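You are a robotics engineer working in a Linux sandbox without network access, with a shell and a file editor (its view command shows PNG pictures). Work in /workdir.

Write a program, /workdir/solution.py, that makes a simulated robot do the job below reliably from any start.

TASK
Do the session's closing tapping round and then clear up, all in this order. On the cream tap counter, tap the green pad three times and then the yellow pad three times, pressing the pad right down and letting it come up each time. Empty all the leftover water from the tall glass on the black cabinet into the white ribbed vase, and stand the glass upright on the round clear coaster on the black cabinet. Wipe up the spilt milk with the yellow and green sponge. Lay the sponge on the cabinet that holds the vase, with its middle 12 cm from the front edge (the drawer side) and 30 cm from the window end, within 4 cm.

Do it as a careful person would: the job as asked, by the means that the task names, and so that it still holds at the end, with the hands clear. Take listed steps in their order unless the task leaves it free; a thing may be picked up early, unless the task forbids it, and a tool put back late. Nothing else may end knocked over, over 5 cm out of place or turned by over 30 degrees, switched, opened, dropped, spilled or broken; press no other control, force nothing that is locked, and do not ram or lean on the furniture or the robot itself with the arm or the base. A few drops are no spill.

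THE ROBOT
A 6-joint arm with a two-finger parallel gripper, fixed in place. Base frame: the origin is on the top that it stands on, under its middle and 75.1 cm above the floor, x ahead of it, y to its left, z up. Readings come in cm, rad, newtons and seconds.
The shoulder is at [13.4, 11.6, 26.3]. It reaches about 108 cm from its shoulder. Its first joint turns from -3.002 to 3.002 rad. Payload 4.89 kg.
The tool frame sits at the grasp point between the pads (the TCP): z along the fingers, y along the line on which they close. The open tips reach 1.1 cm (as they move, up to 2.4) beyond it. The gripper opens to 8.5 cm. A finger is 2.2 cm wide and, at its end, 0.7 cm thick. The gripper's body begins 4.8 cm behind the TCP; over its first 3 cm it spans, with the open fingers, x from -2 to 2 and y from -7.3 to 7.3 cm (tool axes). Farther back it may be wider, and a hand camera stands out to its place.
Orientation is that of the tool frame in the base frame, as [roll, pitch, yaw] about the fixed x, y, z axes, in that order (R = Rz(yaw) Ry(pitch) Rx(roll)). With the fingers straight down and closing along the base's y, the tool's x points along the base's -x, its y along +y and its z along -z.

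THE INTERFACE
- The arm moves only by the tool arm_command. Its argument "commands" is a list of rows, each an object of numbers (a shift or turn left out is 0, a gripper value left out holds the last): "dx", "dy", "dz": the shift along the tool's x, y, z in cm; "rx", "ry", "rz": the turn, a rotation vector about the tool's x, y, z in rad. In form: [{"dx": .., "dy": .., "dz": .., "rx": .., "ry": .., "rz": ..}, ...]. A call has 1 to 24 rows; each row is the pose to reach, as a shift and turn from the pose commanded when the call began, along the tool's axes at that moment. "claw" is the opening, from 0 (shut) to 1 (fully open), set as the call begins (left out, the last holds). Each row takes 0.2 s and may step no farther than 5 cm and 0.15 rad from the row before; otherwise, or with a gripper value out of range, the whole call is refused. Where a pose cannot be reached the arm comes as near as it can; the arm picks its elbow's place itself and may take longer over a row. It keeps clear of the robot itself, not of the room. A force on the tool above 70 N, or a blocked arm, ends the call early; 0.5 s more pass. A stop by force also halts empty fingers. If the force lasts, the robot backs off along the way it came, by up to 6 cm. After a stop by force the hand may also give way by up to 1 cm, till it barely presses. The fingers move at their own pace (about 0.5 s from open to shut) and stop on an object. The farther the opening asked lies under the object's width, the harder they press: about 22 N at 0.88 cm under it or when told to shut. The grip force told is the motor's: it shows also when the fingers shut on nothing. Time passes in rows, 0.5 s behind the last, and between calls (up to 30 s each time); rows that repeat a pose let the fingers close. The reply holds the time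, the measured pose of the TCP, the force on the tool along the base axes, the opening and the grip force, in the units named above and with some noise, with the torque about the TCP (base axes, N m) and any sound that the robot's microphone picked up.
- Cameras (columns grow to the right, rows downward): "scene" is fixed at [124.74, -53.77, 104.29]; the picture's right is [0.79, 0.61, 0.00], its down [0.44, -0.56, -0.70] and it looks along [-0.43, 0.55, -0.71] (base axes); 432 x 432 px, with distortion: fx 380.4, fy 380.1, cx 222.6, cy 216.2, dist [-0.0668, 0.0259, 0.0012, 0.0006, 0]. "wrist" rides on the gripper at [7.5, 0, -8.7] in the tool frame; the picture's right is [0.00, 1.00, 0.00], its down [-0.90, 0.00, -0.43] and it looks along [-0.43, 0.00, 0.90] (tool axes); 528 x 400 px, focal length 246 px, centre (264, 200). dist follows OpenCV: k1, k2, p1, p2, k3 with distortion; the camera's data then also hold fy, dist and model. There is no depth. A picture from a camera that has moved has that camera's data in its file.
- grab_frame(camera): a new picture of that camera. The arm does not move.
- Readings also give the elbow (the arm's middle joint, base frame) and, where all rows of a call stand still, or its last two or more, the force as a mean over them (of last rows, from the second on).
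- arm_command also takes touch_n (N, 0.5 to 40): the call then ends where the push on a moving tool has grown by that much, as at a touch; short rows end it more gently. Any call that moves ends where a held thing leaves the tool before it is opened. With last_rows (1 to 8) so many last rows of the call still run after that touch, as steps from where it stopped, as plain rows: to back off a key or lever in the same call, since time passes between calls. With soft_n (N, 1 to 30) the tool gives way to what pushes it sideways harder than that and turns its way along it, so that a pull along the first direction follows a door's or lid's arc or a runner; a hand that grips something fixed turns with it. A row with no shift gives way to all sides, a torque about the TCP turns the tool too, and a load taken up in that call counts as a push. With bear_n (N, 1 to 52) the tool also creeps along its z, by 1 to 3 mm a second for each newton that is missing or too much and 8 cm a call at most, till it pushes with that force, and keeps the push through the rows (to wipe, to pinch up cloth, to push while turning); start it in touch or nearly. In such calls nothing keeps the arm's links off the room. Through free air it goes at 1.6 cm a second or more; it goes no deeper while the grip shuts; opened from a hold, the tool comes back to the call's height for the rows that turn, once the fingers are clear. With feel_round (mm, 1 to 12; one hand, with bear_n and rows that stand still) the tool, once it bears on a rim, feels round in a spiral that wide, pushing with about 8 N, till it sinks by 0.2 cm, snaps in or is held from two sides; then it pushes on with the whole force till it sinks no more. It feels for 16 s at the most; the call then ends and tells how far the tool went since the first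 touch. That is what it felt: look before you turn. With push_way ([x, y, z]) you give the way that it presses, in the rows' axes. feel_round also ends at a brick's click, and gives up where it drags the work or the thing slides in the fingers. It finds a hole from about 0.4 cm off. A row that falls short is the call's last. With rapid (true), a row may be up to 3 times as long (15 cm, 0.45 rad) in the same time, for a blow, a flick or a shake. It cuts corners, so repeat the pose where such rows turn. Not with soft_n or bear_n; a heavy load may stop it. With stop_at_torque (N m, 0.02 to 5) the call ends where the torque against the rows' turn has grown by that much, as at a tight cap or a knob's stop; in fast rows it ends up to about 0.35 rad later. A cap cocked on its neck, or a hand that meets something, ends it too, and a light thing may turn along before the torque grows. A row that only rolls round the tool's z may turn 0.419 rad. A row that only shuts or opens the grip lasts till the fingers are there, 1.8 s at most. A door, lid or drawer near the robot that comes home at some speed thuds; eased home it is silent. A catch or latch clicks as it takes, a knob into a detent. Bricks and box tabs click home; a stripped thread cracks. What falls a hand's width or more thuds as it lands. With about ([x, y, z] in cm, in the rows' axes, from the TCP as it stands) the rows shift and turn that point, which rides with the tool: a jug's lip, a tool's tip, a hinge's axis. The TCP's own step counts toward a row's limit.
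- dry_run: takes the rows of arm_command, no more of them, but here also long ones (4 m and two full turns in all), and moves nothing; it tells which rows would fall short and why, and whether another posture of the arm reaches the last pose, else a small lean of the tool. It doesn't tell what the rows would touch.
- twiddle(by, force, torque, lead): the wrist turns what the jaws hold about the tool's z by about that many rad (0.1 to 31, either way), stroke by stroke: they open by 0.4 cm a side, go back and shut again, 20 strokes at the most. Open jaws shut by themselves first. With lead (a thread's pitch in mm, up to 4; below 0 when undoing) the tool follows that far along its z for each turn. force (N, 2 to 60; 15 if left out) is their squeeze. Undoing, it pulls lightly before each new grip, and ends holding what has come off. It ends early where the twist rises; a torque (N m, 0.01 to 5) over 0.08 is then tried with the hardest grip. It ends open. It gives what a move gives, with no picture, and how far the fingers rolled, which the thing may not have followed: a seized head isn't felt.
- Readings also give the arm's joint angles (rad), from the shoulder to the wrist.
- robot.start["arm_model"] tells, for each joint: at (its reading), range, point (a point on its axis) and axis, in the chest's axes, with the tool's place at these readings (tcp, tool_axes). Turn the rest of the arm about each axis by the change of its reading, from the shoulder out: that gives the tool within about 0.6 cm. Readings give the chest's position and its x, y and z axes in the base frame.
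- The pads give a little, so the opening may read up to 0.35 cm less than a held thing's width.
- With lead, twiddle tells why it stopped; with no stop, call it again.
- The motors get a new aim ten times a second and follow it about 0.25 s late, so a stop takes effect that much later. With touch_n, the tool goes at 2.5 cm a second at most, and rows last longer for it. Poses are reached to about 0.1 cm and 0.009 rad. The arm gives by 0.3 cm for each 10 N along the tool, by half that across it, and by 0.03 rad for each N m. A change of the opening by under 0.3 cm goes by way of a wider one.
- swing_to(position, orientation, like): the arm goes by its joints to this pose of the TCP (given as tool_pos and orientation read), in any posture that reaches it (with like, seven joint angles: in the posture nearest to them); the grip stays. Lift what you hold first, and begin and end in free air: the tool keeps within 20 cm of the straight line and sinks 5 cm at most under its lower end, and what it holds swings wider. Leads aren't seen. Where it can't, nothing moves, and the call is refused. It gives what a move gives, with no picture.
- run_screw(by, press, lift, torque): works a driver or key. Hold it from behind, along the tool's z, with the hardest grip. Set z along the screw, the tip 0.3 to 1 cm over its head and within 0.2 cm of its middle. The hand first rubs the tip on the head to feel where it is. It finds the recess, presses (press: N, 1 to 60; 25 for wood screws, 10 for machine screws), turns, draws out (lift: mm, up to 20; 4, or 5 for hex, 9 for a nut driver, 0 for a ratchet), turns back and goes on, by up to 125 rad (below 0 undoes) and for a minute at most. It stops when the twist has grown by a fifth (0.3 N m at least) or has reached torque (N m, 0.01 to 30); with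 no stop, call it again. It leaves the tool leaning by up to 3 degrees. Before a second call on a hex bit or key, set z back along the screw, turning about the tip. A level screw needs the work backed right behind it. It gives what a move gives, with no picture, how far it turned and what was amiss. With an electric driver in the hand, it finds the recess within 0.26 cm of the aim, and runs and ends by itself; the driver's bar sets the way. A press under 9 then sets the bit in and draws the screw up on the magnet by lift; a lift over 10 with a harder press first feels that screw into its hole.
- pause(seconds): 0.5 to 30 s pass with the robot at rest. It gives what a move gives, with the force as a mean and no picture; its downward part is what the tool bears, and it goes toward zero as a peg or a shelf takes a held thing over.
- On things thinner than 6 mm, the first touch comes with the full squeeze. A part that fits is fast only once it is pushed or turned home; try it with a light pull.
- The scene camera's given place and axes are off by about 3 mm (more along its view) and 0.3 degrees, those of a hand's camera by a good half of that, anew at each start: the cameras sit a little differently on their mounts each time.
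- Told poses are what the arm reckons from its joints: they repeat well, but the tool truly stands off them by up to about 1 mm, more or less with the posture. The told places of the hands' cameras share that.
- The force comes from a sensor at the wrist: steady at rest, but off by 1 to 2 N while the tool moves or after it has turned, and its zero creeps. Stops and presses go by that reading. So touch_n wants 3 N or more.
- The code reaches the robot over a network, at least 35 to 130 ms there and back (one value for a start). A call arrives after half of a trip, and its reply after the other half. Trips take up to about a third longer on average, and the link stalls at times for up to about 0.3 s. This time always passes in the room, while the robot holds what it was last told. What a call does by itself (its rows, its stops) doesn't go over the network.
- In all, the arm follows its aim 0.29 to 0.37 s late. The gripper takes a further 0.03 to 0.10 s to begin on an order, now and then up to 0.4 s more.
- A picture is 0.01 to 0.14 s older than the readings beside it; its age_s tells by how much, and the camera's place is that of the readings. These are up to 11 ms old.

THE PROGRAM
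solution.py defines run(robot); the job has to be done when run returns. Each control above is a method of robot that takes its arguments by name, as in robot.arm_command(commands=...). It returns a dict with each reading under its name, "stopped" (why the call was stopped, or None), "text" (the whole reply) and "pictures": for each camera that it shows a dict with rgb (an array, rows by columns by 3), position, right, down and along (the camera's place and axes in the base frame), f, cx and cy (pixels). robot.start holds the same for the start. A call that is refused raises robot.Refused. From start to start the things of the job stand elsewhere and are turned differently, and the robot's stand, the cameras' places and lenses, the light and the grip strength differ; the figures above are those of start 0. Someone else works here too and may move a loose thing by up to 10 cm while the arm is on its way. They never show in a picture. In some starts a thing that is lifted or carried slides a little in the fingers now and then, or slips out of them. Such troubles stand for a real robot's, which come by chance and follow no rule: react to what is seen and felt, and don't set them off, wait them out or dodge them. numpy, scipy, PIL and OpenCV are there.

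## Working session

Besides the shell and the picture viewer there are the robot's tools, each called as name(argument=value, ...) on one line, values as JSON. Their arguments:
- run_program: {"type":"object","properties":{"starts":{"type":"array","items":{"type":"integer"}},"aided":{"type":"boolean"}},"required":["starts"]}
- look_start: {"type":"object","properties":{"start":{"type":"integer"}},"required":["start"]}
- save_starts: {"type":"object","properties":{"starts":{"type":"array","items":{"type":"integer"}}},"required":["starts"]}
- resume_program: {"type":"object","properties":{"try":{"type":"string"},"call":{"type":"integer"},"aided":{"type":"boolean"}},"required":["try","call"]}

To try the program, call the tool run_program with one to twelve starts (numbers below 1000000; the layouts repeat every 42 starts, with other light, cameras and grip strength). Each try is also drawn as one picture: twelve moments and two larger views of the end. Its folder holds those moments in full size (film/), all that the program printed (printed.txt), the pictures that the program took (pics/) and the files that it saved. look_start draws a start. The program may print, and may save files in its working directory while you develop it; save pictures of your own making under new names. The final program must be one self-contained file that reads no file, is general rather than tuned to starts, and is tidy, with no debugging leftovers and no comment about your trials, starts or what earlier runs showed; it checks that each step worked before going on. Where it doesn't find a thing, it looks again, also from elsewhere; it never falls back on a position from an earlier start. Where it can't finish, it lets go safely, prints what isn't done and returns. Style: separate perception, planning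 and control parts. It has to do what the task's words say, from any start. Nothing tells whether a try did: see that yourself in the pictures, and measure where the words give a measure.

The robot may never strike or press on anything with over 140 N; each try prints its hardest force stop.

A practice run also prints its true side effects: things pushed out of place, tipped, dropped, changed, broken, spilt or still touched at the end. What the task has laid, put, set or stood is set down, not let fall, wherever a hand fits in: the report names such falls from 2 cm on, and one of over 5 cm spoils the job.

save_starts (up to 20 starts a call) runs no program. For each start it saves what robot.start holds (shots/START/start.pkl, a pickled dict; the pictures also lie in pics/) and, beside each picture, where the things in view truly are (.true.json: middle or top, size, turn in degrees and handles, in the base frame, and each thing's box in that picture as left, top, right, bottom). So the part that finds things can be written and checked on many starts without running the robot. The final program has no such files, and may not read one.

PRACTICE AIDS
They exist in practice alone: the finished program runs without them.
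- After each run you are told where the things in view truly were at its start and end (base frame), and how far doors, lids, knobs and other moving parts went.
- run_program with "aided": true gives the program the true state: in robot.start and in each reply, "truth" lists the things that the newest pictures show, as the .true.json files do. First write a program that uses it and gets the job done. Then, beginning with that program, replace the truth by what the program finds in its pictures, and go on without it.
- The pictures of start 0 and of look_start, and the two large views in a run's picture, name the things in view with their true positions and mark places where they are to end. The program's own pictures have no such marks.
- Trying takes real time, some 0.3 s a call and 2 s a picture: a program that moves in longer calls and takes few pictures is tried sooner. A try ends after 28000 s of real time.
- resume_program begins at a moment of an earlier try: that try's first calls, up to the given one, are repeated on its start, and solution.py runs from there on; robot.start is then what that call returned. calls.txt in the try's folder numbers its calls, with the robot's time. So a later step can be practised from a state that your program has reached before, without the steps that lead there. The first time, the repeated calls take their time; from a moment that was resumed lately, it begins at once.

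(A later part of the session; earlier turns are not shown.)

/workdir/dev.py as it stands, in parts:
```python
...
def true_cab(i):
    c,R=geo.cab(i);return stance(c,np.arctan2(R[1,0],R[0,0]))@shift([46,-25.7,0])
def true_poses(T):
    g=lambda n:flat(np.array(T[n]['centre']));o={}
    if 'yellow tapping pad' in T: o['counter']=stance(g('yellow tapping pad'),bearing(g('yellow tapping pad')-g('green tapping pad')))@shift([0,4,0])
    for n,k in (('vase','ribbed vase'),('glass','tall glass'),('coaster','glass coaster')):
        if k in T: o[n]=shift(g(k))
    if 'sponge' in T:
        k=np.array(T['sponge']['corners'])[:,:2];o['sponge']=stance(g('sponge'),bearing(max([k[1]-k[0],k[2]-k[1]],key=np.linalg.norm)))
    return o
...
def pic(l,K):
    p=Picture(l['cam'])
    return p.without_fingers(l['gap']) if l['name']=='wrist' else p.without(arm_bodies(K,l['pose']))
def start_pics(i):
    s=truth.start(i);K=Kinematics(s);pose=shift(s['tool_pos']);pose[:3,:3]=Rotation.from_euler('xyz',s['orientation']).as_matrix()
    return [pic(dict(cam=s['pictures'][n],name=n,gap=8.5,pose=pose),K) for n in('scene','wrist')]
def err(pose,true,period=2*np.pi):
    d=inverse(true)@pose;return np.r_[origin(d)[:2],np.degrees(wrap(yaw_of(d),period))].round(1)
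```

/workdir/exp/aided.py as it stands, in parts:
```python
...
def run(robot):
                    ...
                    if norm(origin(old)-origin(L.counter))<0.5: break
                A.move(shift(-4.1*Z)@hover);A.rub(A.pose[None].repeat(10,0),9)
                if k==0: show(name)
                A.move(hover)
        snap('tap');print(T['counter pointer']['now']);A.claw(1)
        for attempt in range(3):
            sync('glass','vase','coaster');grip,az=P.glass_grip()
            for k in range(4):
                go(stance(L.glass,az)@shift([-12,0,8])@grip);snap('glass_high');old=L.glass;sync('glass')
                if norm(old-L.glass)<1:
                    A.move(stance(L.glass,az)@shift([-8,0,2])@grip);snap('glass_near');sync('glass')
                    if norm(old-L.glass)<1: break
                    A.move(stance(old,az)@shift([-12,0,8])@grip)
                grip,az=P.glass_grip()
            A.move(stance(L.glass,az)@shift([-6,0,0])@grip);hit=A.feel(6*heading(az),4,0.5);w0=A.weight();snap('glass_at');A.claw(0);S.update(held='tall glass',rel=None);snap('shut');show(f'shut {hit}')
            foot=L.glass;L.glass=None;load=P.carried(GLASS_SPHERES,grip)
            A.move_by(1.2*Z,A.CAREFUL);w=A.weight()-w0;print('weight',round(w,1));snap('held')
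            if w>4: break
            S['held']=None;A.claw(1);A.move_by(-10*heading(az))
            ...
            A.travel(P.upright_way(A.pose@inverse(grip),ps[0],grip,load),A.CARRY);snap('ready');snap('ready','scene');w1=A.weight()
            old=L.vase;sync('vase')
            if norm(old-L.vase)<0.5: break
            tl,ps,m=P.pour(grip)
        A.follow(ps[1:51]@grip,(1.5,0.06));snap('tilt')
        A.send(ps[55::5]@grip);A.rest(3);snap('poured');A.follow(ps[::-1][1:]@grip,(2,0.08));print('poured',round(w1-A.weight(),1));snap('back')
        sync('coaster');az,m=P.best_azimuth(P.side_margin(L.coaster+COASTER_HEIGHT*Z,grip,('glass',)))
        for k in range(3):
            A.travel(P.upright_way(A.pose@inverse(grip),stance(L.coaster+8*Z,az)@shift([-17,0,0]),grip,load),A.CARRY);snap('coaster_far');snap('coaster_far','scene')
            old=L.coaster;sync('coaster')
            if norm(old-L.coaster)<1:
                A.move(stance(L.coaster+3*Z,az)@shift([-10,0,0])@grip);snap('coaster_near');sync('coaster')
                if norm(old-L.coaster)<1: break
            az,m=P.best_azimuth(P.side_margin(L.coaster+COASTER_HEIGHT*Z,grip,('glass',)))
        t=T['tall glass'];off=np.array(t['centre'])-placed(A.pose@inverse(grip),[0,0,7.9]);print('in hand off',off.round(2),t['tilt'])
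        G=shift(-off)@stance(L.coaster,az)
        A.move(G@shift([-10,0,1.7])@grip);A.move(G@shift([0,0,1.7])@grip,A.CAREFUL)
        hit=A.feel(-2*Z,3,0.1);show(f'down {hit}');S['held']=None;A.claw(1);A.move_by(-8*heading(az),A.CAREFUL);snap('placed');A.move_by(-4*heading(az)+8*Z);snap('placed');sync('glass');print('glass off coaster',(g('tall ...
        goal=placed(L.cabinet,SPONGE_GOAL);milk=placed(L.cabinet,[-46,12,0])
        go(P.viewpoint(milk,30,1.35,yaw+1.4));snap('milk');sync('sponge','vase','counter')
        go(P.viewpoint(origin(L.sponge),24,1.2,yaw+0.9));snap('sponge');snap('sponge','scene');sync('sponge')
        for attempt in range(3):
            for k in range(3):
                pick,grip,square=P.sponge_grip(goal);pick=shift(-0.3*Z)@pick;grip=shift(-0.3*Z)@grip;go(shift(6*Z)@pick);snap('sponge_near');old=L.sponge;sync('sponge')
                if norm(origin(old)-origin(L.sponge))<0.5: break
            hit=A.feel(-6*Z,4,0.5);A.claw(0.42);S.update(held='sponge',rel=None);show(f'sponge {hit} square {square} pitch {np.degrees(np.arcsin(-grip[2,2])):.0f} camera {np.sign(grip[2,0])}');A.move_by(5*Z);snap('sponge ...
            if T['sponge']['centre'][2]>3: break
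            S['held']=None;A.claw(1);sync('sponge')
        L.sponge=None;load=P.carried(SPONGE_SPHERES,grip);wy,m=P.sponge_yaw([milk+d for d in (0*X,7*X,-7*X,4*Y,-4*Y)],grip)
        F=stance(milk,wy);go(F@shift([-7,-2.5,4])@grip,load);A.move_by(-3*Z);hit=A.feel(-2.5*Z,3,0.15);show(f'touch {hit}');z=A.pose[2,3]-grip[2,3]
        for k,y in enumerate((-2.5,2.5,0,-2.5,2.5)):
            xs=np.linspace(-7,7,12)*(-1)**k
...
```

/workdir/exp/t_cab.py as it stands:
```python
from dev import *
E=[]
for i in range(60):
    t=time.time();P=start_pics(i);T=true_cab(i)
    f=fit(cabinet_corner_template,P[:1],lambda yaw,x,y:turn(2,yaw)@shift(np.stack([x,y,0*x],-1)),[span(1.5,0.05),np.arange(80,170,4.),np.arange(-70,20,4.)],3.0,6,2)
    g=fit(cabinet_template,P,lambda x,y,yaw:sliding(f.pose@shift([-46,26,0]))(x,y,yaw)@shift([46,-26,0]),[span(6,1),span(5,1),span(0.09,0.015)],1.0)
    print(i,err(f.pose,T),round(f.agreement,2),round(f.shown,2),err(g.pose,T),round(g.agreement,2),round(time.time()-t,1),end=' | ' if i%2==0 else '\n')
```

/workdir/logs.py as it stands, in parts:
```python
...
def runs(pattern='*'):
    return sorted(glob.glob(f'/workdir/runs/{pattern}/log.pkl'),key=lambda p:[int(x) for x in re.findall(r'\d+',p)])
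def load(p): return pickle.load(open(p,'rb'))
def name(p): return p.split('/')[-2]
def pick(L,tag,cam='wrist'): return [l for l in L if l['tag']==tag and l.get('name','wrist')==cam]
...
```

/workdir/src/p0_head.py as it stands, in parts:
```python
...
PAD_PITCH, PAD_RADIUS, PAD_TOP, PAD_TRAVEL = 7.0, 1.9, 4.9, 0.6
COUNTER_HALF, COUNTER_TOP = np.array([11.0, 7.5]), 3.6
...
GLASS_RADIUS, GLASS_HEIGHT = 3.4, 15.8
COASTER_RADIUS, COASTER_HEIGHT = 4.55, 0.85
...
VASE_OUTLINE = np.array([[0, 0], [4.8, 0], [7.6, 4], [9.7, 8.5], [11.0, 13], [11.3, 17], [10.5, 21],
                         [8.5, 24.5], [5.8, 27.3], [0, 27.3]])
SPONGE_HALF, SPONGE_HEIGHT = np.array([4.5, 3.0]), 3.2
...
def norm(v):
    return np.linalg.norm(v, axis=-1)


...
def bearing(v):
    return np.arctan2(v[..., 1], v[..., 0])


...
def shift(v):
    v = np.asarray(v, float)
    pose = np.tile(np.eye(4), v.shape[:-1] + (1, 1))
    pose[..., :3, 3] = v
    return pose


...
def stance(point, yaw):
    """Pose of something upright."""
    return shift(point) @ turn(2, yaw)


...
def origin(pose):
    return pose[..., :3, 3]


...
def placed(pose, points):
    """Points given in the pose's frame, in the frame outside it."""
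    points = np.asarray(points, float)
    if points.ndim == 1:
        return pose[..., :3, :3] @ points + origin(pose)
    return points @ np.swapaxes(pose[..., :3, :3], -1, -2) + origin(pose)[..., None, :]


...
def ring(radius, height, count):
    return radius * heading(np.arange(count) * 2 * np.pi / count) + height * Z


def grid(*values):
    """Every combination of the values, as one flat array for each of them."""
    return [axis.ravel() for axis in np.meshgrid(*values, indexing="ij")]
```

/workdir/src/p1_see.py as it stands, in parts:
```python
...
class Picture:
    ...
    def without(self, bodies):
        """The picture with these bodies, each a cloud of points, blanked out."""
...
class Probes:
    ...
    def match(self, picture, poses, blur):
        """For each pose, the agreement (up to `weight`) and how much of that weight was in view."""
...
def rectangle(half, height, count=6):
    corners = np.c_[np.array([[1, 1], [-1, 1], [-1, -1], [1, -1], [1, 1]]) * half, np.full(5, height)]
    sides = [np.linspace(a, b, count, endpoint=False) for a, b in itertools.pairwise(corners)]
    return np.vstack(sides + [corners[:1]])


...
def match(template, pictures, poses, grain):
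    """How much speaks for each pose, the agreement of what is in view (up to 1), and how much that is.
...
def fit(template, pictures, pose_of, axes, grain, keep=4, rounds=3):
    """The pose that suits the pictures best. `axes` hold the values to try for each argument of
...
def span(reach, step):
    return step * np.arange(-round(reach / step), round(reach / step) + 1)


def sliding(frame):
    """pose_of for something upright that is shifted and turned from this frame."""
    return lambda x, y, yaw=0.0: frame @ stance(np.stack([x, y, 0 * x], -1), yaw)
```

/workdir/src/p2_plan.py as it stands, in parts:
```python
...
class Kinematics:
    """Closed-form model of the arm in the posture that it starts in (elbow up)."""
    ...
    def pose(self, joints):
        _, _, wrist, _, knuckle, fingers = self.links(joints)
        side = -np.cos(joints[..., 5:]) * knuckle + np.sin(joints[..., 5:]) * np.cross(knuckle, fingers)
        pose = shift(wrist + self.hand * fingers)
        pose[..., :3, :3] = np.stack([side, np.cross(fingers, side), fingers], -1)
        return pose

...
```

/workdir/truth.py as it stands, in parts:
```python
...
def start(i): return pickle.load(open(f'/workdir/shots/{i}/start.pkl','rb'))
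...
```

```bash
cd /workdir; cat > py <<'E'
#!/bin/bash
PYTHONPATH=$PYTHONPATH:/workdir exec python3 "$@"
E
chmod +x py; ./py exp/t_cab.py
```

```text
0 [-0.8  3.3  0.7] 0.79 1.0 [-0.3 -0.3 -0.4] 0.6 0.3 | 1 [ -9.  -20.4 -16.5] 0.73 1.0 [-5.1 -9.6 -9.8] 0.2 0.3
2 [-47.5   2.7   2.1] 0.73 1.0 [-43.9  -0.5   0.4] 0.37 0.2 | 3 [-17.    6.4   3.6] 0.75 1.0 [-22.3   1.3   1.1] 0.44 0.2
4 [-1.5 -0.3 -3.6] 0.76 1.0 [-0.8  0.6 -0.3] 0.56 0.2 | 5 [-25.1   6.5   4.3] 0.68 1.0 [-27.3   0.6   0.2] 0.41 0.2
6 [-29.5   4.1   1.4] 0.81 0.98 [-25.    1.4   1.4] 0.34 0.2 | 7 [-24.9   3.7   0. ] 0.78 1.0 [-24.2   0.4  -0.3] 0.46 0.2
8 [-2.3 -0.5 -1.4] 0.76 1.0 [-0.1 -0.2 -0.4] 0.51 0.2 | 9 [-19.9   6.2   5. ] 0.71 1.0 [-26.3  -0.5  -0.3] 0.48 0.2
10 [-22.   7.   5.] 0.76 1.0 [-26.4   0.9   0.3] 0.41 0.2 | 11 [2.5 5.  1.4] 0.79 0.81 [0.2 0.9 0.4] 0.59 0.2
12 [-0.8  3.4  3.6] 0.7 1.0 [-0.4 -0.4 -0.4] 0.58 0.2 | 13 [-21.3   4.1   2.9] 0.83 1.0 [-26.1  -0.3  -0.5] 0.35 0.2
14 [-49.    0.7  -0.7] 0.77 1.0 [-43.9   0.3   0.1] 0.49 0.2 | 15 [-29.9   0.7   0. ] 0.73 0.96 [-28.8   0.5   0.3] 0.53 0.2
16 [-29.4   4.7   2.9] 0.74 1.0 [-33.5   0.4  -0. ] 0.45 0.2 | 17 [-29.2   0.1  -1.4] 0.8 1.0 [-26.4  -0.    0.1] 0.43 0.2
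18 [-0.9  4.7  0. ] 0.89 1.0 [0.1 0.4 0. ] 0.62 0.2 | 19 [-22.5   5.2   4.9] 0.74 0.98 [-27.3   0.4   0.3] 0.42 0.2
20 [0.1 0.7 0. ] 0.81 1.0 [ 0.2 -0.5 -0.4] 0.58 0.3 | 21 [-29.6   4.6   5.7] 0.75 0.92 [-31.7   0.3   0.4] 0.43 0.3
22 [-1.1  1.1 -0.7] 0.86 1.0 [ 0.6 -0.3 -0.1] 0.67 0.3 | 23 [-2.1  1.5 -1.4] 0.84 1.0 [-0.2  0.4  0.3] 0.54 0.3
24 [-3.6 -2.8 -3.6] 0.74 1.0 [-0.5 -0.3 -0.3] 0.52 0.3 | 25 [ 1.7  1.2 -1.6] 0.74 1.0 [ 0.3 -0.3 -0.3] 0.66 0.3
26 [4.5 3.9 1.4] 0.83 0.88 [ 0.6  0.6 -0.1] 0.69 0.3 | 27 [-3.3 -1.  -2.1] 0.77 1.0 [-0.6  0.6  0.2] 0.65 0.3
28 [-28.2   4.    3.6] 0.83 0.96 [-26.6   0.4   0.3] 0.45 0.3 | 29 [-17.2   1.7  -2.1] 0.83 0.9 [-18.6   0.4   0.2] 0.46 0.2
30 [5.6 5.4 2.9] 0.78 0.88 [ 0.2 -0.1 -0.1] 0.65 0.2 | 31 [-22.6   4.3   4.3] 0.75 1.0 [-25.3  -0.   -0.1] 0.38 0.2
32 [-0.9  1.7  0. ] 0.81 1.0 [-0.5 -0.3 -0.4] 0.59 0.2 | 33 [-30.9   8.    5.7] 0.76 1.0 [-31.8   0.4   0.1] 0.46 0.2
34 [-26.5   3.7   2.1] 0.78 0.9 [-29.6   0.4   0.3] 0.54 0.2 | 35 [-22.3   4.5   2.1] 0.77 0.96 [-19.9   0.5  -0.5] 0.36 0.2
36 [3.3 5.8 1.4] 0.78 0.94 [-0.7  1.2  0.9] 0.59 0.2 | 37 [1.6 5.7 1.4] 0.79 1.0 [0.3 0.7 0.6] 0.54 0.2
38 [-29.5   4.4   2.1] 0.81 1.0 [-27.3   0.6   0.6] 0.39 0.2 | 39 [-1.1  1.6 -1.4] 0.78 1.0 [-0.6  1.1  0.7] 0.55 0.3
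40 [-20.2   4.5   3.6] 0.77 1.0 [-26.    0.1  -0.2] 0.41 0.3 | 41 [-2.3  2.7 -5.9] 0.72 1.0 [0.3 1.  0.6] 0.62 0.3
42 [-0.6  0.9  1.4] 0.8 1.0 [-0.3  0.4  0.1] 0.43 0.3 | 43 [-2.9  5.2  3.6] 0.79 1.0 [-0.4  1.3  0.1] 0.43 0.3
44 [-27.9 -56.3   0. ] 0.83 0.94 [-28.2 -52.8  -0.1] 0.66 0.3 | 45 [4.7 4.5 2.1] 0.85 0.88 [-0.3  0.  -0.1] 0.75 0.3
46 [-2.5 -1.2 -3.6] 0.82 1.0 [-0.4  1.1  0.5] 0.61 0.3 | 47 [-25.    6.8   5. ] 0.75 0.96 [-30.3   0.6   0.3] 0.49 0.3
48 [-3.3 -1.3 -1.4] 0.79 1.0 [-0.6 -0.2 -0.1] 0.65 0.3 | 49 [-47.6   2.7   1.4] 0.73 1.0 [-55.6  -0.7   0.3] 0.37 0.3
50 [2.1 4.7 0. ] 0.81 1.0 [-0.4  1.3  0.9] 0.44 0.3 | 51 [-20.1   5.8   4.3] 0.78 1.0 [-20.5  -0.5  -0.4] 0.43 0.4
52 [-22.2   1.   -1.4] 0.78 1.0 [-18.1   1.1   0.5] 0.49 0.5 | 53 [ -7.2 -11.9 -10. ] 0.72 1.0 [-1.8 -4.2 -3.4] 0.42 0.2
54 [-28.1   4.5   2.9] 0.78 1.0 [-27.4   0.5   0.3] 0.46 0.3 | 55 [4.2 4.4 0.7] 0.8 1.0 [ 0.3 -0.6 -0.3] 0.72 0.3
56 [-0.9  2.7  0. ] 0.85 1.0 [-0.5 -0.1 -0.2] 0.58 0.3 | 57 [-0.1 -0.9 -0.7] 0.82 1.0 [-0.6 -0.5 -0.2] 0.66 0.3
58 [2.2 4.3 0.7] 0.79 1.0 [-0.4  0.3  0.1] 0.61 0.3 | 59 [-46.9   4.7   0. ] 0.77 1.0 [-50.7   0.9   0.4] 0.39 0.2
```

```bash
cd /workdir; cat >> dev.py <<'E'
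def body(name,pose):
    if name=='vase': pts=np.vstack([ring(r+0.4,z,16) for r,z in VASE_OUTLINE])
    elif name=='glass': pts=np.vstack([ring(GLASS_RADIUS+.4,z,16) for z in(0,GLASS_HEIGHT+.3)])
    elif name=='coaster': pts=ring(COASTER_RADIUS+.4,0.5,16)
    elif name=='counter': pts=np.vstack([rectangle(COUNTER_HALF+.4,z,1) for z in(-1,PAD_TOP)])
    elif name=='sponge': pts=np.vstack([rectangle(SPONGE_HALF+.4,z,1) for z in(-1,SPONGE_HEIGHT)])
    return placed(pose,pts)
E
cat > exp/t_start.py <<'E'
from dev import *
import pickle
R={}
for i in range(60):
    t=time.time();P=start_pics(i);T=true_poses(truth.load(i));o={}
    xs,ys=np.arange(10,130,1.5),np.arange(-100,50,1.5)
    o['vase']=fit(vase_template,P,sliding(np.eye(4)),[np.arange(10,130,1.),np.arange(-100,50,1.)],1.0,6);t1=time.time()
    P=[p.without([body('vase',o['vase'].pose)]) for p in P]
    o['counter']=fit(counter_template,P,sliding(np.eye(4)),[np.arange(10,130,2.),np.arange(-100,50,2.),np.radians(np.arange(-90,91,15))],2.0,6,4);t2=time.time()
    P=[p.without([body('counter',o['counter'].pose)]) for p in P]
    o['sponge']=fit(sponge_template,P,sliding(np.eye(4)),[np.arange(10,130,2.),np.arange(-100,50,2.),np.radians(np.arange(0,180,30))],2.0,6,4)
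    R[i]=o
    print(i,*[f"{n[0]} {err(f.pose,T[n],np.pi if n=='sponge' else 2*np.pi)[:2 if n=='vase' else 3].tolist()} {f.agreement:.2f} {f.shown:.1f}" for n,f in o.items()],'%.1f %.1f %.1f'%(t1-t,t2-t1,time.time()-t2))
pickle.dump({i:{n:f.pose for n,f in o.items()} for i,o in R.items()},open('tmp/start_fits.pkl','wb'))
E
./py exp/t_start.py
```

```text
0 v [0.2, -0.8] 0.84 1.0 c [-0.1, -0.2, -0.9] 0.80 2.0 s [0.0, -0.5, -0.7] 0.72 2.0 0.3 0.8 0.3
1 v [0.9, -0.9] 0.80 1.0 c [0.4, -0.4, 0.0] 0.71 2.0 s [0.6, -0.1, -0.9] 0.60 2.0 0.2 0.7 0.2
2 v [-0.1, -1.1] 0.80 1.0 c [-0.2, -0.6, -0.9] 0.76 2.0 s [0.6, 0.5, -0.3] 0.72 2.0 0.3 0.7 0.2
3 v [-0.3, 0.6] 0.75 1.0 c [-0.2, 0.0, 0.0] 0.78 1.9 s [-0.7, -0.3, -0.5] 0.59 2.0 0.3 0.7 0.2
4 v [-0.3, 0.4] 0.89 1.0 c [-0.4, 0.1, -0.9] 0.80 2.0 s [0.4, -0.6, -1.9] 0.70 1.7 0.2 0.7 0.2
5 v [-1.3, 0.1] 0.87 1.1 c [-0.6, 0.0, 0.0] 0.81 2.0 s [-0.7, -0.2, 0.8] 0.59 2.0 0.3 0.7 0.2
6 v [-0.1, 0.3] 0.89 1.5 c [-0.1, 0.2, -0.9] 0.84 2.0 s [0.0, -0.3, -0.5] 0.70 2.0 0.3 0.7 0.2
7 v [0.0, 0.9] 0.89 1.0 c [-0.1, 0.4, -0.9] 0.85 2.0 s [-0.0, -0.9, -1.7] 0.66 1.9 0.2 0.7 0.2
8 v [-0.0, -0.1] 0.86 2.0 c [0.0, -0.1, 0.0] 0.85 2.0 s [0.1, 0.0, -1.9] 0.72 2.0 0.2 0.7 0.2
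9 v [0.1, -0.8] 0.78 1.0 c [-0.0, -0.6, 0.0] 0.81 2.0 s [0.3, 0.3, -0.5] 0.68 2.0 0.3 0.7 0.2
10 v [-0.3, 1.4] 0.84 1.0 c [-0.4, 0.2, -0.9] 0.85 2.0 s [-0.2, -1.0, 0.8] 0.65 2.0 0.3 0.7 0.2
11 v [-0.1, 0.5] 0.88 1.0 c [-0.1, 0.1, 0.0] 0.81 2.0 s [-0.4, 0.0, 0.7] 0.71 2.0 0.2 0.7 0.2
12 v [0.3, -0.3] 0.91 1.0 c [0.2, -0.2, 0.0] 0.90 2.0 s [0.4, 0.1, -0.1] 0.70 2.0 0.2 0.7 0.2
13 v [-0.3, -0.6] 0.90 1.0 c [-0.5, 0.1, -0.9] 0.78 1.7 s [-0.5, -0.2, -1.0] 0.56 1.7 0.2 0.7 0.2
14 v [0.2, 0.1] 0.87 1.0 c [0.1, 0.0, 0.0] 0.83 2.0 s [-0.1, -0.1, -1.3] 0.76 2.0 0.2 0.7 0.2
15 v [-0.2, 1.0] 0.86 1.0 c [-0.1, -0.2, 0.0] 0.85 2.0 s [-0.3, -0.1, 0.1] 0.62 2.0 0.2 0.7 0.2
16 v [0.1, 0.1] 0.92 1.0 c [0.2, 0.0, -0.9] 0.88 1.7 s [-0.3, -0.4, -0.9] 0.71 1.5 0.2 0.7 0.2
17 v [0.3, -1.1] 0.90 1.0 c [0.3, -0.5, 0.0] 0.81 2.0 s [0.4, 0.0, 0.9] 0.61 2.0 0.2 0.7 0.2
18 v [0.0, 0.4] 0.92 1.0 c [-0.1, 0.0, 0.0] 0.82 2.0 s [-0.5, 0.0, 1.2] 0.70 1.9 0.2 0.7 0.2
19 v [0.8, -0.4] 0.88 1.0 c [0.4, 0.0, 0.0] 0.82 2.0 s [-0.5, 0.4, 0.7] 0.77 1.0 0.2 0.7 0.2
20 v [0.2, -0.6] 0.77 1.0 c [-0.1, -0.5, 0.0] 0.80 2.0 s [0.5, -0.1, 0.6] 0.66 2.0 0.2 0.7 0.2
21 v [-0.6, -0.5] 0.81 1.0 c [-0.2, -0.5, 0.0] 0.84 2.0 s [-0.4, -0.1, 0.7] 0.67 2.0 0.2 0.7 0.2
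22 v [0.5, -0.4] 0.93 1.0 c [-0.2, -0.5, 0.0] 0.69 2.0 s [0.1, -0.2, -0.9] 0.63 2.0 0.2 0.6 0.2
23 v [-0.1, 0.1] 0.89 1.0 c [-0.1, -0.1, 0.0] 0.84 2.0 s [0.6, 0.1, 0.0] 0.68 2.0 0.2 0.7 0.2
24 v [-0.0, -0.9] 0.83 1.0 c [-0.2, -0.4, 0.0] 0.77 2.0 s [0.6, -0.2, 1.2] 0.71 1.5 0.2 0.7 0.2
25 v [0.2, -0.9] 0.88 1.4 c [0.3, -0.3, 0.0] 0.78 2.0 s [0.6, -0.2, 2.0] 0.76 1.1 0.2 0.6 0.2
26 v [0.4, 0.2] 0.92 1.0 c [0.0, 0.2, 0.0] 0.84 2.0 s [-0.2, -0.2, 1.7] 0.76 1.8 0.2 0.7 0.2
27 v [-0.3, -0.2] 0.82 1.0 c [-0.3, -0.1, 0.0] 0.85 1.8 s [-0.4, -0.1, -0.9] 0.74 1.5 0.3 0.7 0.2
28 v [-0.1, -0.4] 0.92 1.3 c [-0.2, -0.2, 0.0] 0.88 2.0 s [0.6, -0.1, -1.1] 0.74 2.0 0.2 0.7 0.2
29 v [0.5, -0.1] 0.93 1.0 c [0.2, -0.1, 0.0] 0.88 2.0 s [-0.2, -0.2, -0.8] 0.71 2.0 0.2 0.7 0.2
30 v [0.0, 0.1] 0.87 1.0 c [0.1, -0.2, 0.0] 0.85 2.0 s [0.1, -0.1, 0.7] 0.83 2.0 0.3 0.7 0.2
31 v [-0.1, -0.8] 0.87 1.2 c [0.0, -0.2, 0.0] 0.83 2.0 s [0.2, -0.4, 1.2] 0.70 1.7 0.3 0.7 0.2
32 v [-0.2, -0.4] 0.87 1.0 c [0.0, -0.4, 0.0] 0.88 2.0 s [0.2, -0.4, 0.7] 0.78 2.0 0.3 0.7 0.2
33 v [0.0, 0.2] 0.84 1.0 c [-0.4, 0.0, 0.0] 0.79 2.0 s [0.5, -0.3, 2.3] 0.60 1.5 0.2 0.7 0.2
34 v [-0.5, -0.3] 0.91 1.0 c [-0.2, -0.4, 0.0] 0.91 2.0 s [-0.1, -0.5, -2.2] 0.74 2.0 0.2 0.6 0.2
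35 v [-0.2, 0.3] 0.90 2.0 c [-0.3, 0.6, -0.9] 0.83 2.0 s [-0.6, -0.5, -2.1] 0.71 2.0 0.2 0.7 0.2
36 v [-0.9, 0.6] 0.84 1.0 c [-0.6, 0.4, 0.0] 0.74 2.0 s [-1.1, -0.2, 2.9] 0.62 2.0 0.2 0.7 0.2
37 v [0.2, 0.7] 0.89 1.0 c [0.1, 0.0, 0.0] 0.84 2.0 s [-0.0, -0.2, -0.6] 0.70 2.0 0.2 0.7 0.2
38 v [-0.8, 0.1] 0.82 1.7 c [-0.3, 0.1, -0.9] 0.82 2.0 s [0.2, -0.8, -1.8] 0.64 2.0 0.2 0.7 0.2
39 v [-0.5, 0.3] 0.89 1.2 c [-0.1, -0.1, 0.0] 0.90 2.0 s [-0.7, -0.5, -1.3] 0.78 1.7 0.3 0.7 0.2
40 v [0.2, -0.4] 0.87 1.0 c [0.1, -0.1, 0.0] 0.89 2.0 s [0.1, -0.3, 1.3] 0.76 2.0 0.2 0.7 0.2
41 v [-0.4, -0.2] 0.92 1.2 c [0.3, -0.3, -0.6] 0.87 2.0 s [-0.1, -0.4, 0.4] 0.84 1.0 0.2 0.6 0.2
42 v [-0.5, -1.0] 0.78 1.3 c [-0.5, -0.5, -0.9] 0.76 2.0 s [0.3, -0.9, 1.1] 0.65 2.0 0.2 0.7 0.2
43 v [0.2, 1.5] 0.84 1.2 c [-0.1, 0.4, -1.9] 0.81 2.0 s [-0.5, 0.0, 6.6] 0.58 2.0 0.2 0.7 0.2
44 v [-0.2, 0.5] 0.92 1.0 c [-0.3, 0.5, 0.0] 0.85 2.0 s [0.6, -0.7, -0.3] 0.74 2.0 0.2 0.7 0.2
45 v [-0.1, -0.4] 0.90 1.0 c [0.0, -0.2, -0.9] 0.88 2.0 s [-0.1, -0.5, 1.4] 0.81 2.0 0.2 0.7 0.2
46 v [0.0, 0.9] 0.77 1.0 c [-0.4, 0.2, 0.0] 0.78 2.0 s [-0.4, -0.9, -0.1] 0.60 1.5 0.2 0.7 0.2
47 v [0.7, 0.2] 0.77 1.0 c [0.1, 0.0, -0.9] 0.73 2.0 s [-0.0, -0.2, 2.6] 0.50 2.0 0.2 0.7 0.2
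48 v [-0.2, -0.7] 0.84 1.0 c [-0.0, -0.6, 0.0] 0.86 2.0 s [0.4, -0.1, -0.5] 0.81 2.0 0.2 0.7 0.2
49 v [-0.2, -0.8] 0.86 1.0 c [-0.1, -0.8, 0.0] 0.79 2.0 s [0.6, 0.4, 0.2] 0.77 2.0 0.2 0.7 0.2
50 v [-0.0, 0.9] 0.91 1.0 c [0.0, 0.4, -0.9] 0.84 2.0 s [0.2, -0.1, 0.0] 0.64 2.0 0.2 0.7 0.2
51 v [-0.5, -0.8] 0.84 1.0 c [-0.6, -0.5, -0.9] 0.84 1.9 s [1.1, -0.1, -0.5] 0.66 2.0 0.2 0.6 0.2
52 v [0.3, 1.0] 0.90 1.0 c [-0.5, 0.2, 0.0] 0.82 1.6 s [0.1, -0.4, 0.8] 0.48 1.7 0.2 0.7 0.2
53 v [-0.2, -0.3] 0.86 1.0 c [0.0, -0.4, 0.0] 0.89 2.0 s [-0.1, -0.5, -1.1] 0.75 2.0 0.2 0.7 0.2
54 v [-0.2, 0.3] 0.89 1.3 c [-0.2, -0.1, 0.0] 0.89 2.0 s [0.2, -0.6, -0.1] 0.68 2.0 0.2 0.7 0.2
55 v [0.2, -0.6] 0.87 1.0 c [-0.4, -0.6, 0.0] 0.84 1.9 s [-0.2, -0.7, 0.9] 0.70 2.0 0.2 0.7 0.2
56 v [-0.2, -0.3] 0.92 1.3 c [-0.0, -0.4, 0.0] 0.88 2.0 s [-0.3, -0.3, 2.5] 0.79 2.0 0.2 0.7 0.2
57 v [0.3, -1.1] 0.77 1.0 c [0.2, -0.8, 0.0] 0.82 2.0 s [0.4, -0.2, 0.1] 0.73 2.0 0.3 0.6 0.2
58 v [-0.5, 0.4] 0.82 1.1 c [-0.1, -0.2, 0.0] 0.85 2.0 s [0.5, -0.4, -0.9] 0.77 2.0 0.2 0.7 0.2
59 v [-0.4, 0.5] 0.88 1.0 c [-0.5, 0.4, 0.0] 0.78 1.7 s [-0.2, -0.7, 2.8] 0.74 2.0 0.2 0.7 0.2
```

```bash
cd /workdir; cat > exp/t_cab.py <<'E'
from dev import *
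import pickle
F=pickle.load(open('tmp/start_fits.pkl','rb'));A=[];B=[];C=[]
for i in range(60):
    t=time.time();P=start_pics(i);T=true_cab(i);o=F[i]
    P=[p.without([body(n,o[n]) for n in o]) for p in P]
    v=origin(o['vase']);y0=bearing(v-Kinematics(truth.start(i)).shoulder)
    f=fit(cabinet_corner_template,P[:1],lambda yaw,x,y:stance(v,y0+yaw)@shift(np.stack([x,y,0*x],-1)),[span(0.8,0.05),np.arange(10,80,3.),np.arange(-43,-9,3.)],3.0,6,2)
    g=fit(cabinet_template,P,lambda x,y,yaw:sliding(f.pose@shift([-46,26,0]))(x,y,yaw)@shift([46,-26,0]),[span(6,1),span(5,1),span(0.12,0.015)],1.0)
    A.append(np.r_[err(f.pose,T),f.agreement]);B.append(np.r_[err(g.pose,T),g.agreement])
    if np.abs(B[-1][:3]).max()>1.4: print(i,A[-1].round(2),B[-1].round(2))
    TP=true_poses(truth.load(i));top=g.pose@shift([-46,26,0]);ax=[span(42,0.7),span(23,0.7)]
    gl=fit(glass_template,P,sliding(top),ax,0.7,8);P=[p.without([body('glass',gl.pose)]) for p in P]
    co=fit(coaster_template,P,sliding(top),ax,0.7,8)
    r=[norm(origin(gl.pose)-origin(TP['glass'])),gl.agreement,gl.support,norm(origin(co.pose)-origin(TP['coaster'])),co.agreement,co.support,time.time()-t];C.append(r)
    if r[0]>1.5 or r[3]>1.5: print('  ',i,np.round(r,2))
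for M in (A,B,C): print(np.percentile(M,[0,5,50,95,100],axis=0).T.round(2).tolist())
E
./py exp/t_cab.py
```

```text
   3 [40.66  0.38  0.35  0.51  0.69  0.77  0.42]
   4 [29.55  0.3   0.41  0.86  0.69  0.67  0.4 ]
5 [-1.7   1.2  -0.1   0.86] [-1.8   0.1  -0.3   0.66]
   5 [1.89 0.54 0.69 0.68 0.65 0.89 0.35]
6 [-2.1   1.1  -2.3   0.89] [-0.4   1.6   1.2   0.64]
   9 [36.81  0.64  0.45  0.32  0.8   1.1   0.38]
   12 [1.56 0.49 0.62 0.4  0.75 1.04 0.39]
13 [-0.    1.5   0.8   0.91] [-1.7  -1.2  -1.1   0.54]
   15 [6.97 0.39 0.43 0.34 0.65 0.9  0.37]
   19 [ 1.11  0.48  0.67 33.15  0.57  0.79  0.35]
   37 [3.32 0.46 0.45 0.14 0.6  0.82 0.36]
43 [-3.1   4.5   1.7   0.91] [-0.2   1.5   0.3   0.52]
   45 [46.22  0.51  0.5   0.06  0.71  0.89  0.37]
51 [-1.4  2.   0.7  0.9] [-1.6  -0.7  -0.5   0.63]
   55 [4.2  0.46 0.45 0.73 0.77 1.06 0.39]
[[-4.5, -3.7, -0.5, 3.52, 4.1], [-2.9, -2.03, 1.95, 5.4, 7.6], [-5.9, -3.14, 0.3, 3.2, 5.6], [0.82, 0.86, 0.91, 0.94, 0.95]]
[[-1.8, -1.32, -0.5, 0.4, 1.0], [-1.2, -0.7, 0.05, 1.0, 1.6], [-1.1, -0.6, -0.1, 0.5, 1.2], [0.52, 0.54, 0.66, 0.77, 0.79]]
[[0.08, 0.15, 0.54, 29.91, 46.22], [0.3, 0.34, 0.47, 0.59, 0.64], [0.35, 0.41, 0.58, 0.73, 0.76], [0.06, 0.07, 0.42, 0.86, 33.15], [0.54, 0.55, 0.72, 0.8, 0.82], [0.65, 0.74, 0.95, 1.11, 1.13], [0.32, 0.34, 0.38, 0.42, 0.44]]
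```

```bash
cd /workdir; cat > exp/t_log.py <<'E'
from dev import *
import sys
TM=dict(glass=glass_template,coaster=coaster_template,vase=vase_template,counter=counter_template,sponge=sponge_template)
for p in logs.runs(sys.argv[1]):
    L=logs.load(p);i=int(logs.name(p).split('start')[1]);K=Kinematics(truth.start(i%42));cab=true_cab(i);print(logs.name(p))
    def test(label,ls,name,reach,held=False,whole=False):
        if not ls: return
        T=true_poses(ls[-1]['truth']);others=[n for n in T if n!=name and n!='coaster' and not(held and n=='glass')]
        P=[pic(l,K).without([body(n,T[n]) for n in others]) for l in ls]
        fr=cab@shift([-46,26,0]) if whole else T[name]@shift([3.3,-2.2,0]);ax=[span(42,0.7),span(23,0.7)] if whole else [span(reach,0.5)]*2
        if name in('counter','sponge'): ax=[span(reach,1.5)]*2+[span(1.6,0.26)+0.1]
        f=fit(TM[name],P,sliding(fr),ax,ax[0][1]-ax[0][0],8,3 if len(ax)==2 else 4)
        # rival: best with the true place blanked
        ps=sliding(fr)(*grid(*ax));far=norm(origin(ps)-origin(T[name]))>4
        s=np.concatenate([match(TM[name],P,q,0.7)[0] for q in np.array_split(ps[far],5)]);q=ps[far][s.argmax()]
        r=fit(TM[name],P,sliding(q),[span(0.5,0.5)]*2,0.5,1)
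        print(f"   {label:14s} {name:8s} err {err(f.pose,T[name],np.pi)[:len(ax)].tolist()} agr {f.agreement:.2f} sup {f.support:.2f} shown {f.shown:.1f} | rival agr {r.agreement:.2f} sup {r.support:.2f}")
    S=[l for l in L if l['tag'].startswith('survey')]
    pk=lambda t,c='wrist':logs.pick(L,t,c)[:1]
    test('survey',S,'glass',0,whole=True);test('survey',S,'coaster',0,whole=True)
    test('tap',pk('tap'),'counter',12);test('high',pk('glass_high'),'glass',12);test('near',pk('glass_near'),'glass',12)
    test('ready',pk('ready'),'vase',12,True);test('far',pk('coaster_far'),'coaster',12,True);test('farscene',pk('coaster_far','scene'),'coaster',12,True);test('near',pk('coaster_near'),'coaster',12,True)
    test('placed',pk('placed'),'glass',8);test('sponge',pk('sponge'),'sponge',12);test('near',pk('sponge_near'),'sponge',12)
E
./py exp/t_log.py '012*'
```

```text
012_start1
   survey         glass    err [0.4, -0.1] agr 0.43 sup 0.78 shown 3.3 | rival agr 0.73 sup 0.57
   survey         coaster  err [0.3, -0.1] agr 0.68 sup 1.43 shown 4.5 | rival agr 0.44 sup 0.95
   tap            counter  err [0.1, 0.1, 1.1] agr 0.85 sup 0.78 shown 0.9 | rival agr 0.47 sup 0.29
   high           glass    err [0.3, -0.1] agr 0.58 sup 0.56 shown 1.0 | rival agr 0.44 sup 0.35
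   near           glass    err [0.2, 0.0] agr 0.73 sup 0.70 shown 1.0 | rival agr 0.39 sup 0.35
   ready          vase     err [-0.0, -0.2] agr 0.92 sup 0.88 shown 1.0 | rival agr 0.28 sup 0.27
   far            coaster  err [0.4, 0.1] agr 0.72 sup 0.69 shown 1.0 | rival agr 0.37 sup 0.25
   farscene       coaster  err [1.0, -0.8] agr 0.63 sup 0.60 shown 1.0 | rival agr 0.75 sup 0.50
   near           coaster  err [0.2, 0.1] agr 0.69 sup 0.66 shown 1.0 | rival agr 0.34 sup 0.33
   placed         glass    err [0.4, 0.6] agr 0.50 sup 0.48 shown 1.0 | rival agr 0.28 sup 0.25
   sponge         sponge   err [0.2, -0.2, -0.8] agr 0.83 sup 0.80 shown 1.0 | rival agr 0.32 sup 0.31
   near           sponge   err [-0.1, -0.2, 0.1] agr 0.68 sup 0.65 shown 1.0 | rival agr 0.45 sup 0.33
012_start2
   survey         glass    err [-0.3, -0.2] agr 0.54 sup 1.19 shown 5.0 | rival agr 0.38 sup 0.62
   survey         coaster  err [-0.1, -0.4] agr 0.81 sup 1.14 shown 2.1 | rival agr 0.43 sup 0.92
   tap            counter  err [-0.3, -0.2, -0.8] agr 0.87 sup 0.81 shown 0.9 | rival agr 0.45 sup 0.35
   high           glass    err [-0.3, -0.1] agr 0.76 sup 0.73 shown 1.0 | rival agr 0.59 sup 0.40
   near           glass    err [-0.2, -0.1] agr 0.76 sup 0.72 shown 1.0 | rival agr 0.43 sup 0.28
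   ready          vase     err [-0.4, -0.3] agr 0.82 sup 0.79 shown 1.0 | rival agr 0.27 sup 0.26
   far            coaster  err [-0.1, 0.2] agr 0.65 sup 0.63 shown 1.0 | rival agr 0.42 sup 0.34
   farscene       coaster  err [-0.3, -0.8] agr 0.81 sup 0.78 shown 1.0 | rival agr 0.30 sup 0.29
   near           coaster  err [-0.1, 0.1] agr 0.70 sup 0.67 shown 1.0 | rival agr 0.59 sup 0.32
   placed         glass    err [0.2, 0.8] agr 0.53 sup 0.51 shown 1.0 | rival agr 0.28 sup 0.26
   sponge         sponge   err [0.3, 0.0, 0.1] agr 0.85 sup 0.82 shown 1.0 | rival agr 0.31 sup 0.29
   near           sponge   err [0.1, 0.0, -1.7] agr 0.84 sup 0.80 shown 1.0 | rival agr 0.46 sup 0.35
012_start3
   survey         glass    err [-0.2, -0.3] agr 0.50 sup 0.80 shown 2.7 | rival agr 0.38 sup 0.50
   survey         coaster  err [-0.2, -0.1] agr 0.71 sup 1.54 shown 4.8 | rival agr 0.47 sup 1.01
   tap            counter  err [-0.5, -0.0, 0.1] agr 0.85 sup 0.79 shown 0.9 | rival agr 0.59 sup 0.32
   high           glass    err [-0.3, -0.2] agr 0.73 sup 0.70 shown 1.0 | rival agr 0.55 sup 0.39
   near           glass    err [-0.3, -0.3] agr 0.74 sup 0.71 shown 1.0 | rival agr 0.33 sup 0.28
   ready          vase     err [-0.5, -0.3] agr 0.87 sup 0.84 shown 1.0 | rival agr 0.27 sup 0.26
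   far            coaster  err [-0.3, -0.0] agr 0.76 sup 0.73 shown 1.0 | rival agr 0.44 sup 0.39
   farscene       coaster  err [-0.9, 1.8] agr 0.72 sup 0.43 shown 0.4 | rival agr 0.36 sup 0.21
   near           coaster  err [-0.3, -0.0] agr 0.53 sup 0.51 shown 1.0 | rival agr 0.34 sup 0.32
   placed         glass    err [-0.5, 0.4] agr 0.63 sup 0.60 shown 1.0 | rival agr 0.24 sup 0.21
   sponge         sponge   err [-0.3, -0.2, 1.1] agr 0.86 sup 0.83 shown 1.0 | rival agr 0.31 sup 0.30
   near           sponge   err [-0.1, -0.1, 1.1] agr 0.84 sup 0.81 shown 1.0 | rival agr 0.47 sup 0.37
012_start4
   survey         glass    err [-0.3, 0.2] agr 0.61 sup 1.00 shown 2.8 | rival agr 0.46 sup 0.53
   survey         coaster  err [32.0, -21.0] agr 0.53 sup 1.09 shown 4.3 | rival agr 0.53 sup 1.09
   tap            counter  err [-0.3, -0.1, 0.1] agr 0.79 sup 0.73 shown 0.9 | rival agr 0.57 sup 0.33
   high           glass    err [-0.4, 0.1] agr 0.58 sup 0.55 shown 1.0 | rival agr 0.46 sup 0.34
   near           glass    err [-0.6, 0.3] agr 0.48 sup 0.46 shown 1.0 | rival agr 0.32 sup 0.28
   ready          vase     err [0.2, -0.1] agr 0.83 sup 0.80 shown 1.0 | rival agr 0.27 sup 0.26
   far            coaster  err [-0.3, -0.1] agr 0.69 sup 0.66 shown 1.0 | rival agr 0.30 sup 0.29
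   farscene       coaster  err [5.9, 9.9] agr 0.58 sup 0.32 shown 0.4 | rival agr 0.58 sup 0.32
   near           coaster  err [-0.3, -0.0] agr 0.61 sup 0.59 shown 1.0 | rival agr 0.43 sup 0.24
   placed         glass    err [-1.3, 1.6] agr 0.43 sup 0.41 shown 1.0 | rival agr 0.38 sup 0.37
   sponge         sponge   err [-0.2, 0.0, -0.8] agr 0.81 sup 0.78 shown 1.0 | rival agr 0.33 sup 0.31
   near           sponge   err [0.0, 0.1, 0.1] agr 0.80 sup 0.76 shown 1.0 | rival agr 0.45 sup 0.35
012_start5
   survey         glass    err [0.1, 0.4] agr 0.44 sup 0.76 shown 3.1 | rival agr 0.57 sup 0.40
   survey         coaster  err [-0.3, 0.3] agr 0.66 sup 1.46 shown 5.0 | rival agr 0.38 sup 0.81
   tap            counter  err [0.0, 0.1, 0.1] agr 0.76 sup 0.70 shown 0.9 | rival agr 0.50 sup 0.29
   high           glass    err [0.1, 0.1] agr 0.63 sup 0.60 shown 1.0 | rival agr 0.34 sup 0.30
   near           glass    err [-0.0, -0.3] agr 0.69 sup 0.66 shown 1.0 | rival agr 0.64 sup 0.34
   ready          vase     err [-0.2, -0.3] agr 0.85 sup 0.82 shown 1.0 | rival agr 0.31 sup 0.30
   far            coaster  err [0.4, 0.1] agr 0.46 sup 0.44 shown 1.0 | rival agr 0.35 sup 0.34
   farscene       coaster  err [-0.1, 1.4] agr 0.69 sup 0.29 shown 0.2 | rival agr 0.49 sup 0.28
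   near           coaster  err [0.1, -0.1] agr 0.51 sup 0.49 shown 1.0 | rival agr 0.44 sup 0.24
   placed         glass    err [-1.0, 1.1] agr 0.38 sup 0.37 shown 1.0 | rival agr 0.39 sup 0.33
   sponge         sponge   err [0.1, 0.2, 0.1] agr 0.82 sup 0.78 shown 1.0 | rival agr 0.30 sup 0.29
   near           sponge   err [-0.3, -0.2, 1.1] agr 0.81 sup 0.78 shown 1.0 | rival agr 0.48 sup 0.35
012_start6
   survey         glass    err [-0.4, -0.1] agr 0.40 sup 0.70 shown 3.1 | rival agr 0.28 sup 0.46
   survey         coaster  err [-0.2, 0.1] agr 0.71 sup 1.23 shown 3.1 | rival agr 0.45 sup 0.91
   tap            counter  err [0.1, -0.0, 0.1] agr 0.83 sup 0.77 shown 0.9 | rival agr 0.41 sup 0.32
   high           glass    err [-0.1, -0.1] agr 0.79 sup 0.76 shown 1.0 | rival agr 0.37 sup 0.32
   near           glass    err [-0.1, -0.3] agr 0.73 sup 0.69 shown 1.0 | rival agr 0.30 sup 0.27
   ready          vase     err [-0.4, -0.4] agr 0.92 sup 0.88 shown 1.0 | rival agr 0.26 sup 0.25
   far            coaster  err [-0.0, 0.1] agr 0.65 sup 0.63 shown 1.0 | rival agr 0.28 sup 0.22
   farscene       coaster  err [-0.4, 0.9] agr 0.69 sup 0.66 shown 1.0 | rival agr 0.39 sup 0.37
   near           coaster  err [-0.1, 0.2] agr 0.49 sup 0.47 shown 1.0 | rival agr 0.35 sup 0.28
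   placed         glass    err [0.2, 2.4] agr 0.39 sup 0.37 shown 1.0 | rival agr 0.34 sup 0.33
   sponge         sponge   err [0.3, 0.1, -3.6] agr 0.84 sup 0.80 shown 1.0 | rival agr 0.30 sup 0.29
   near           sponge   err [-0.2, 0.2, 0.1] agr 0.75 sup 0.72 shown 1.0 | rival agr 0.43 sup 0.34
```

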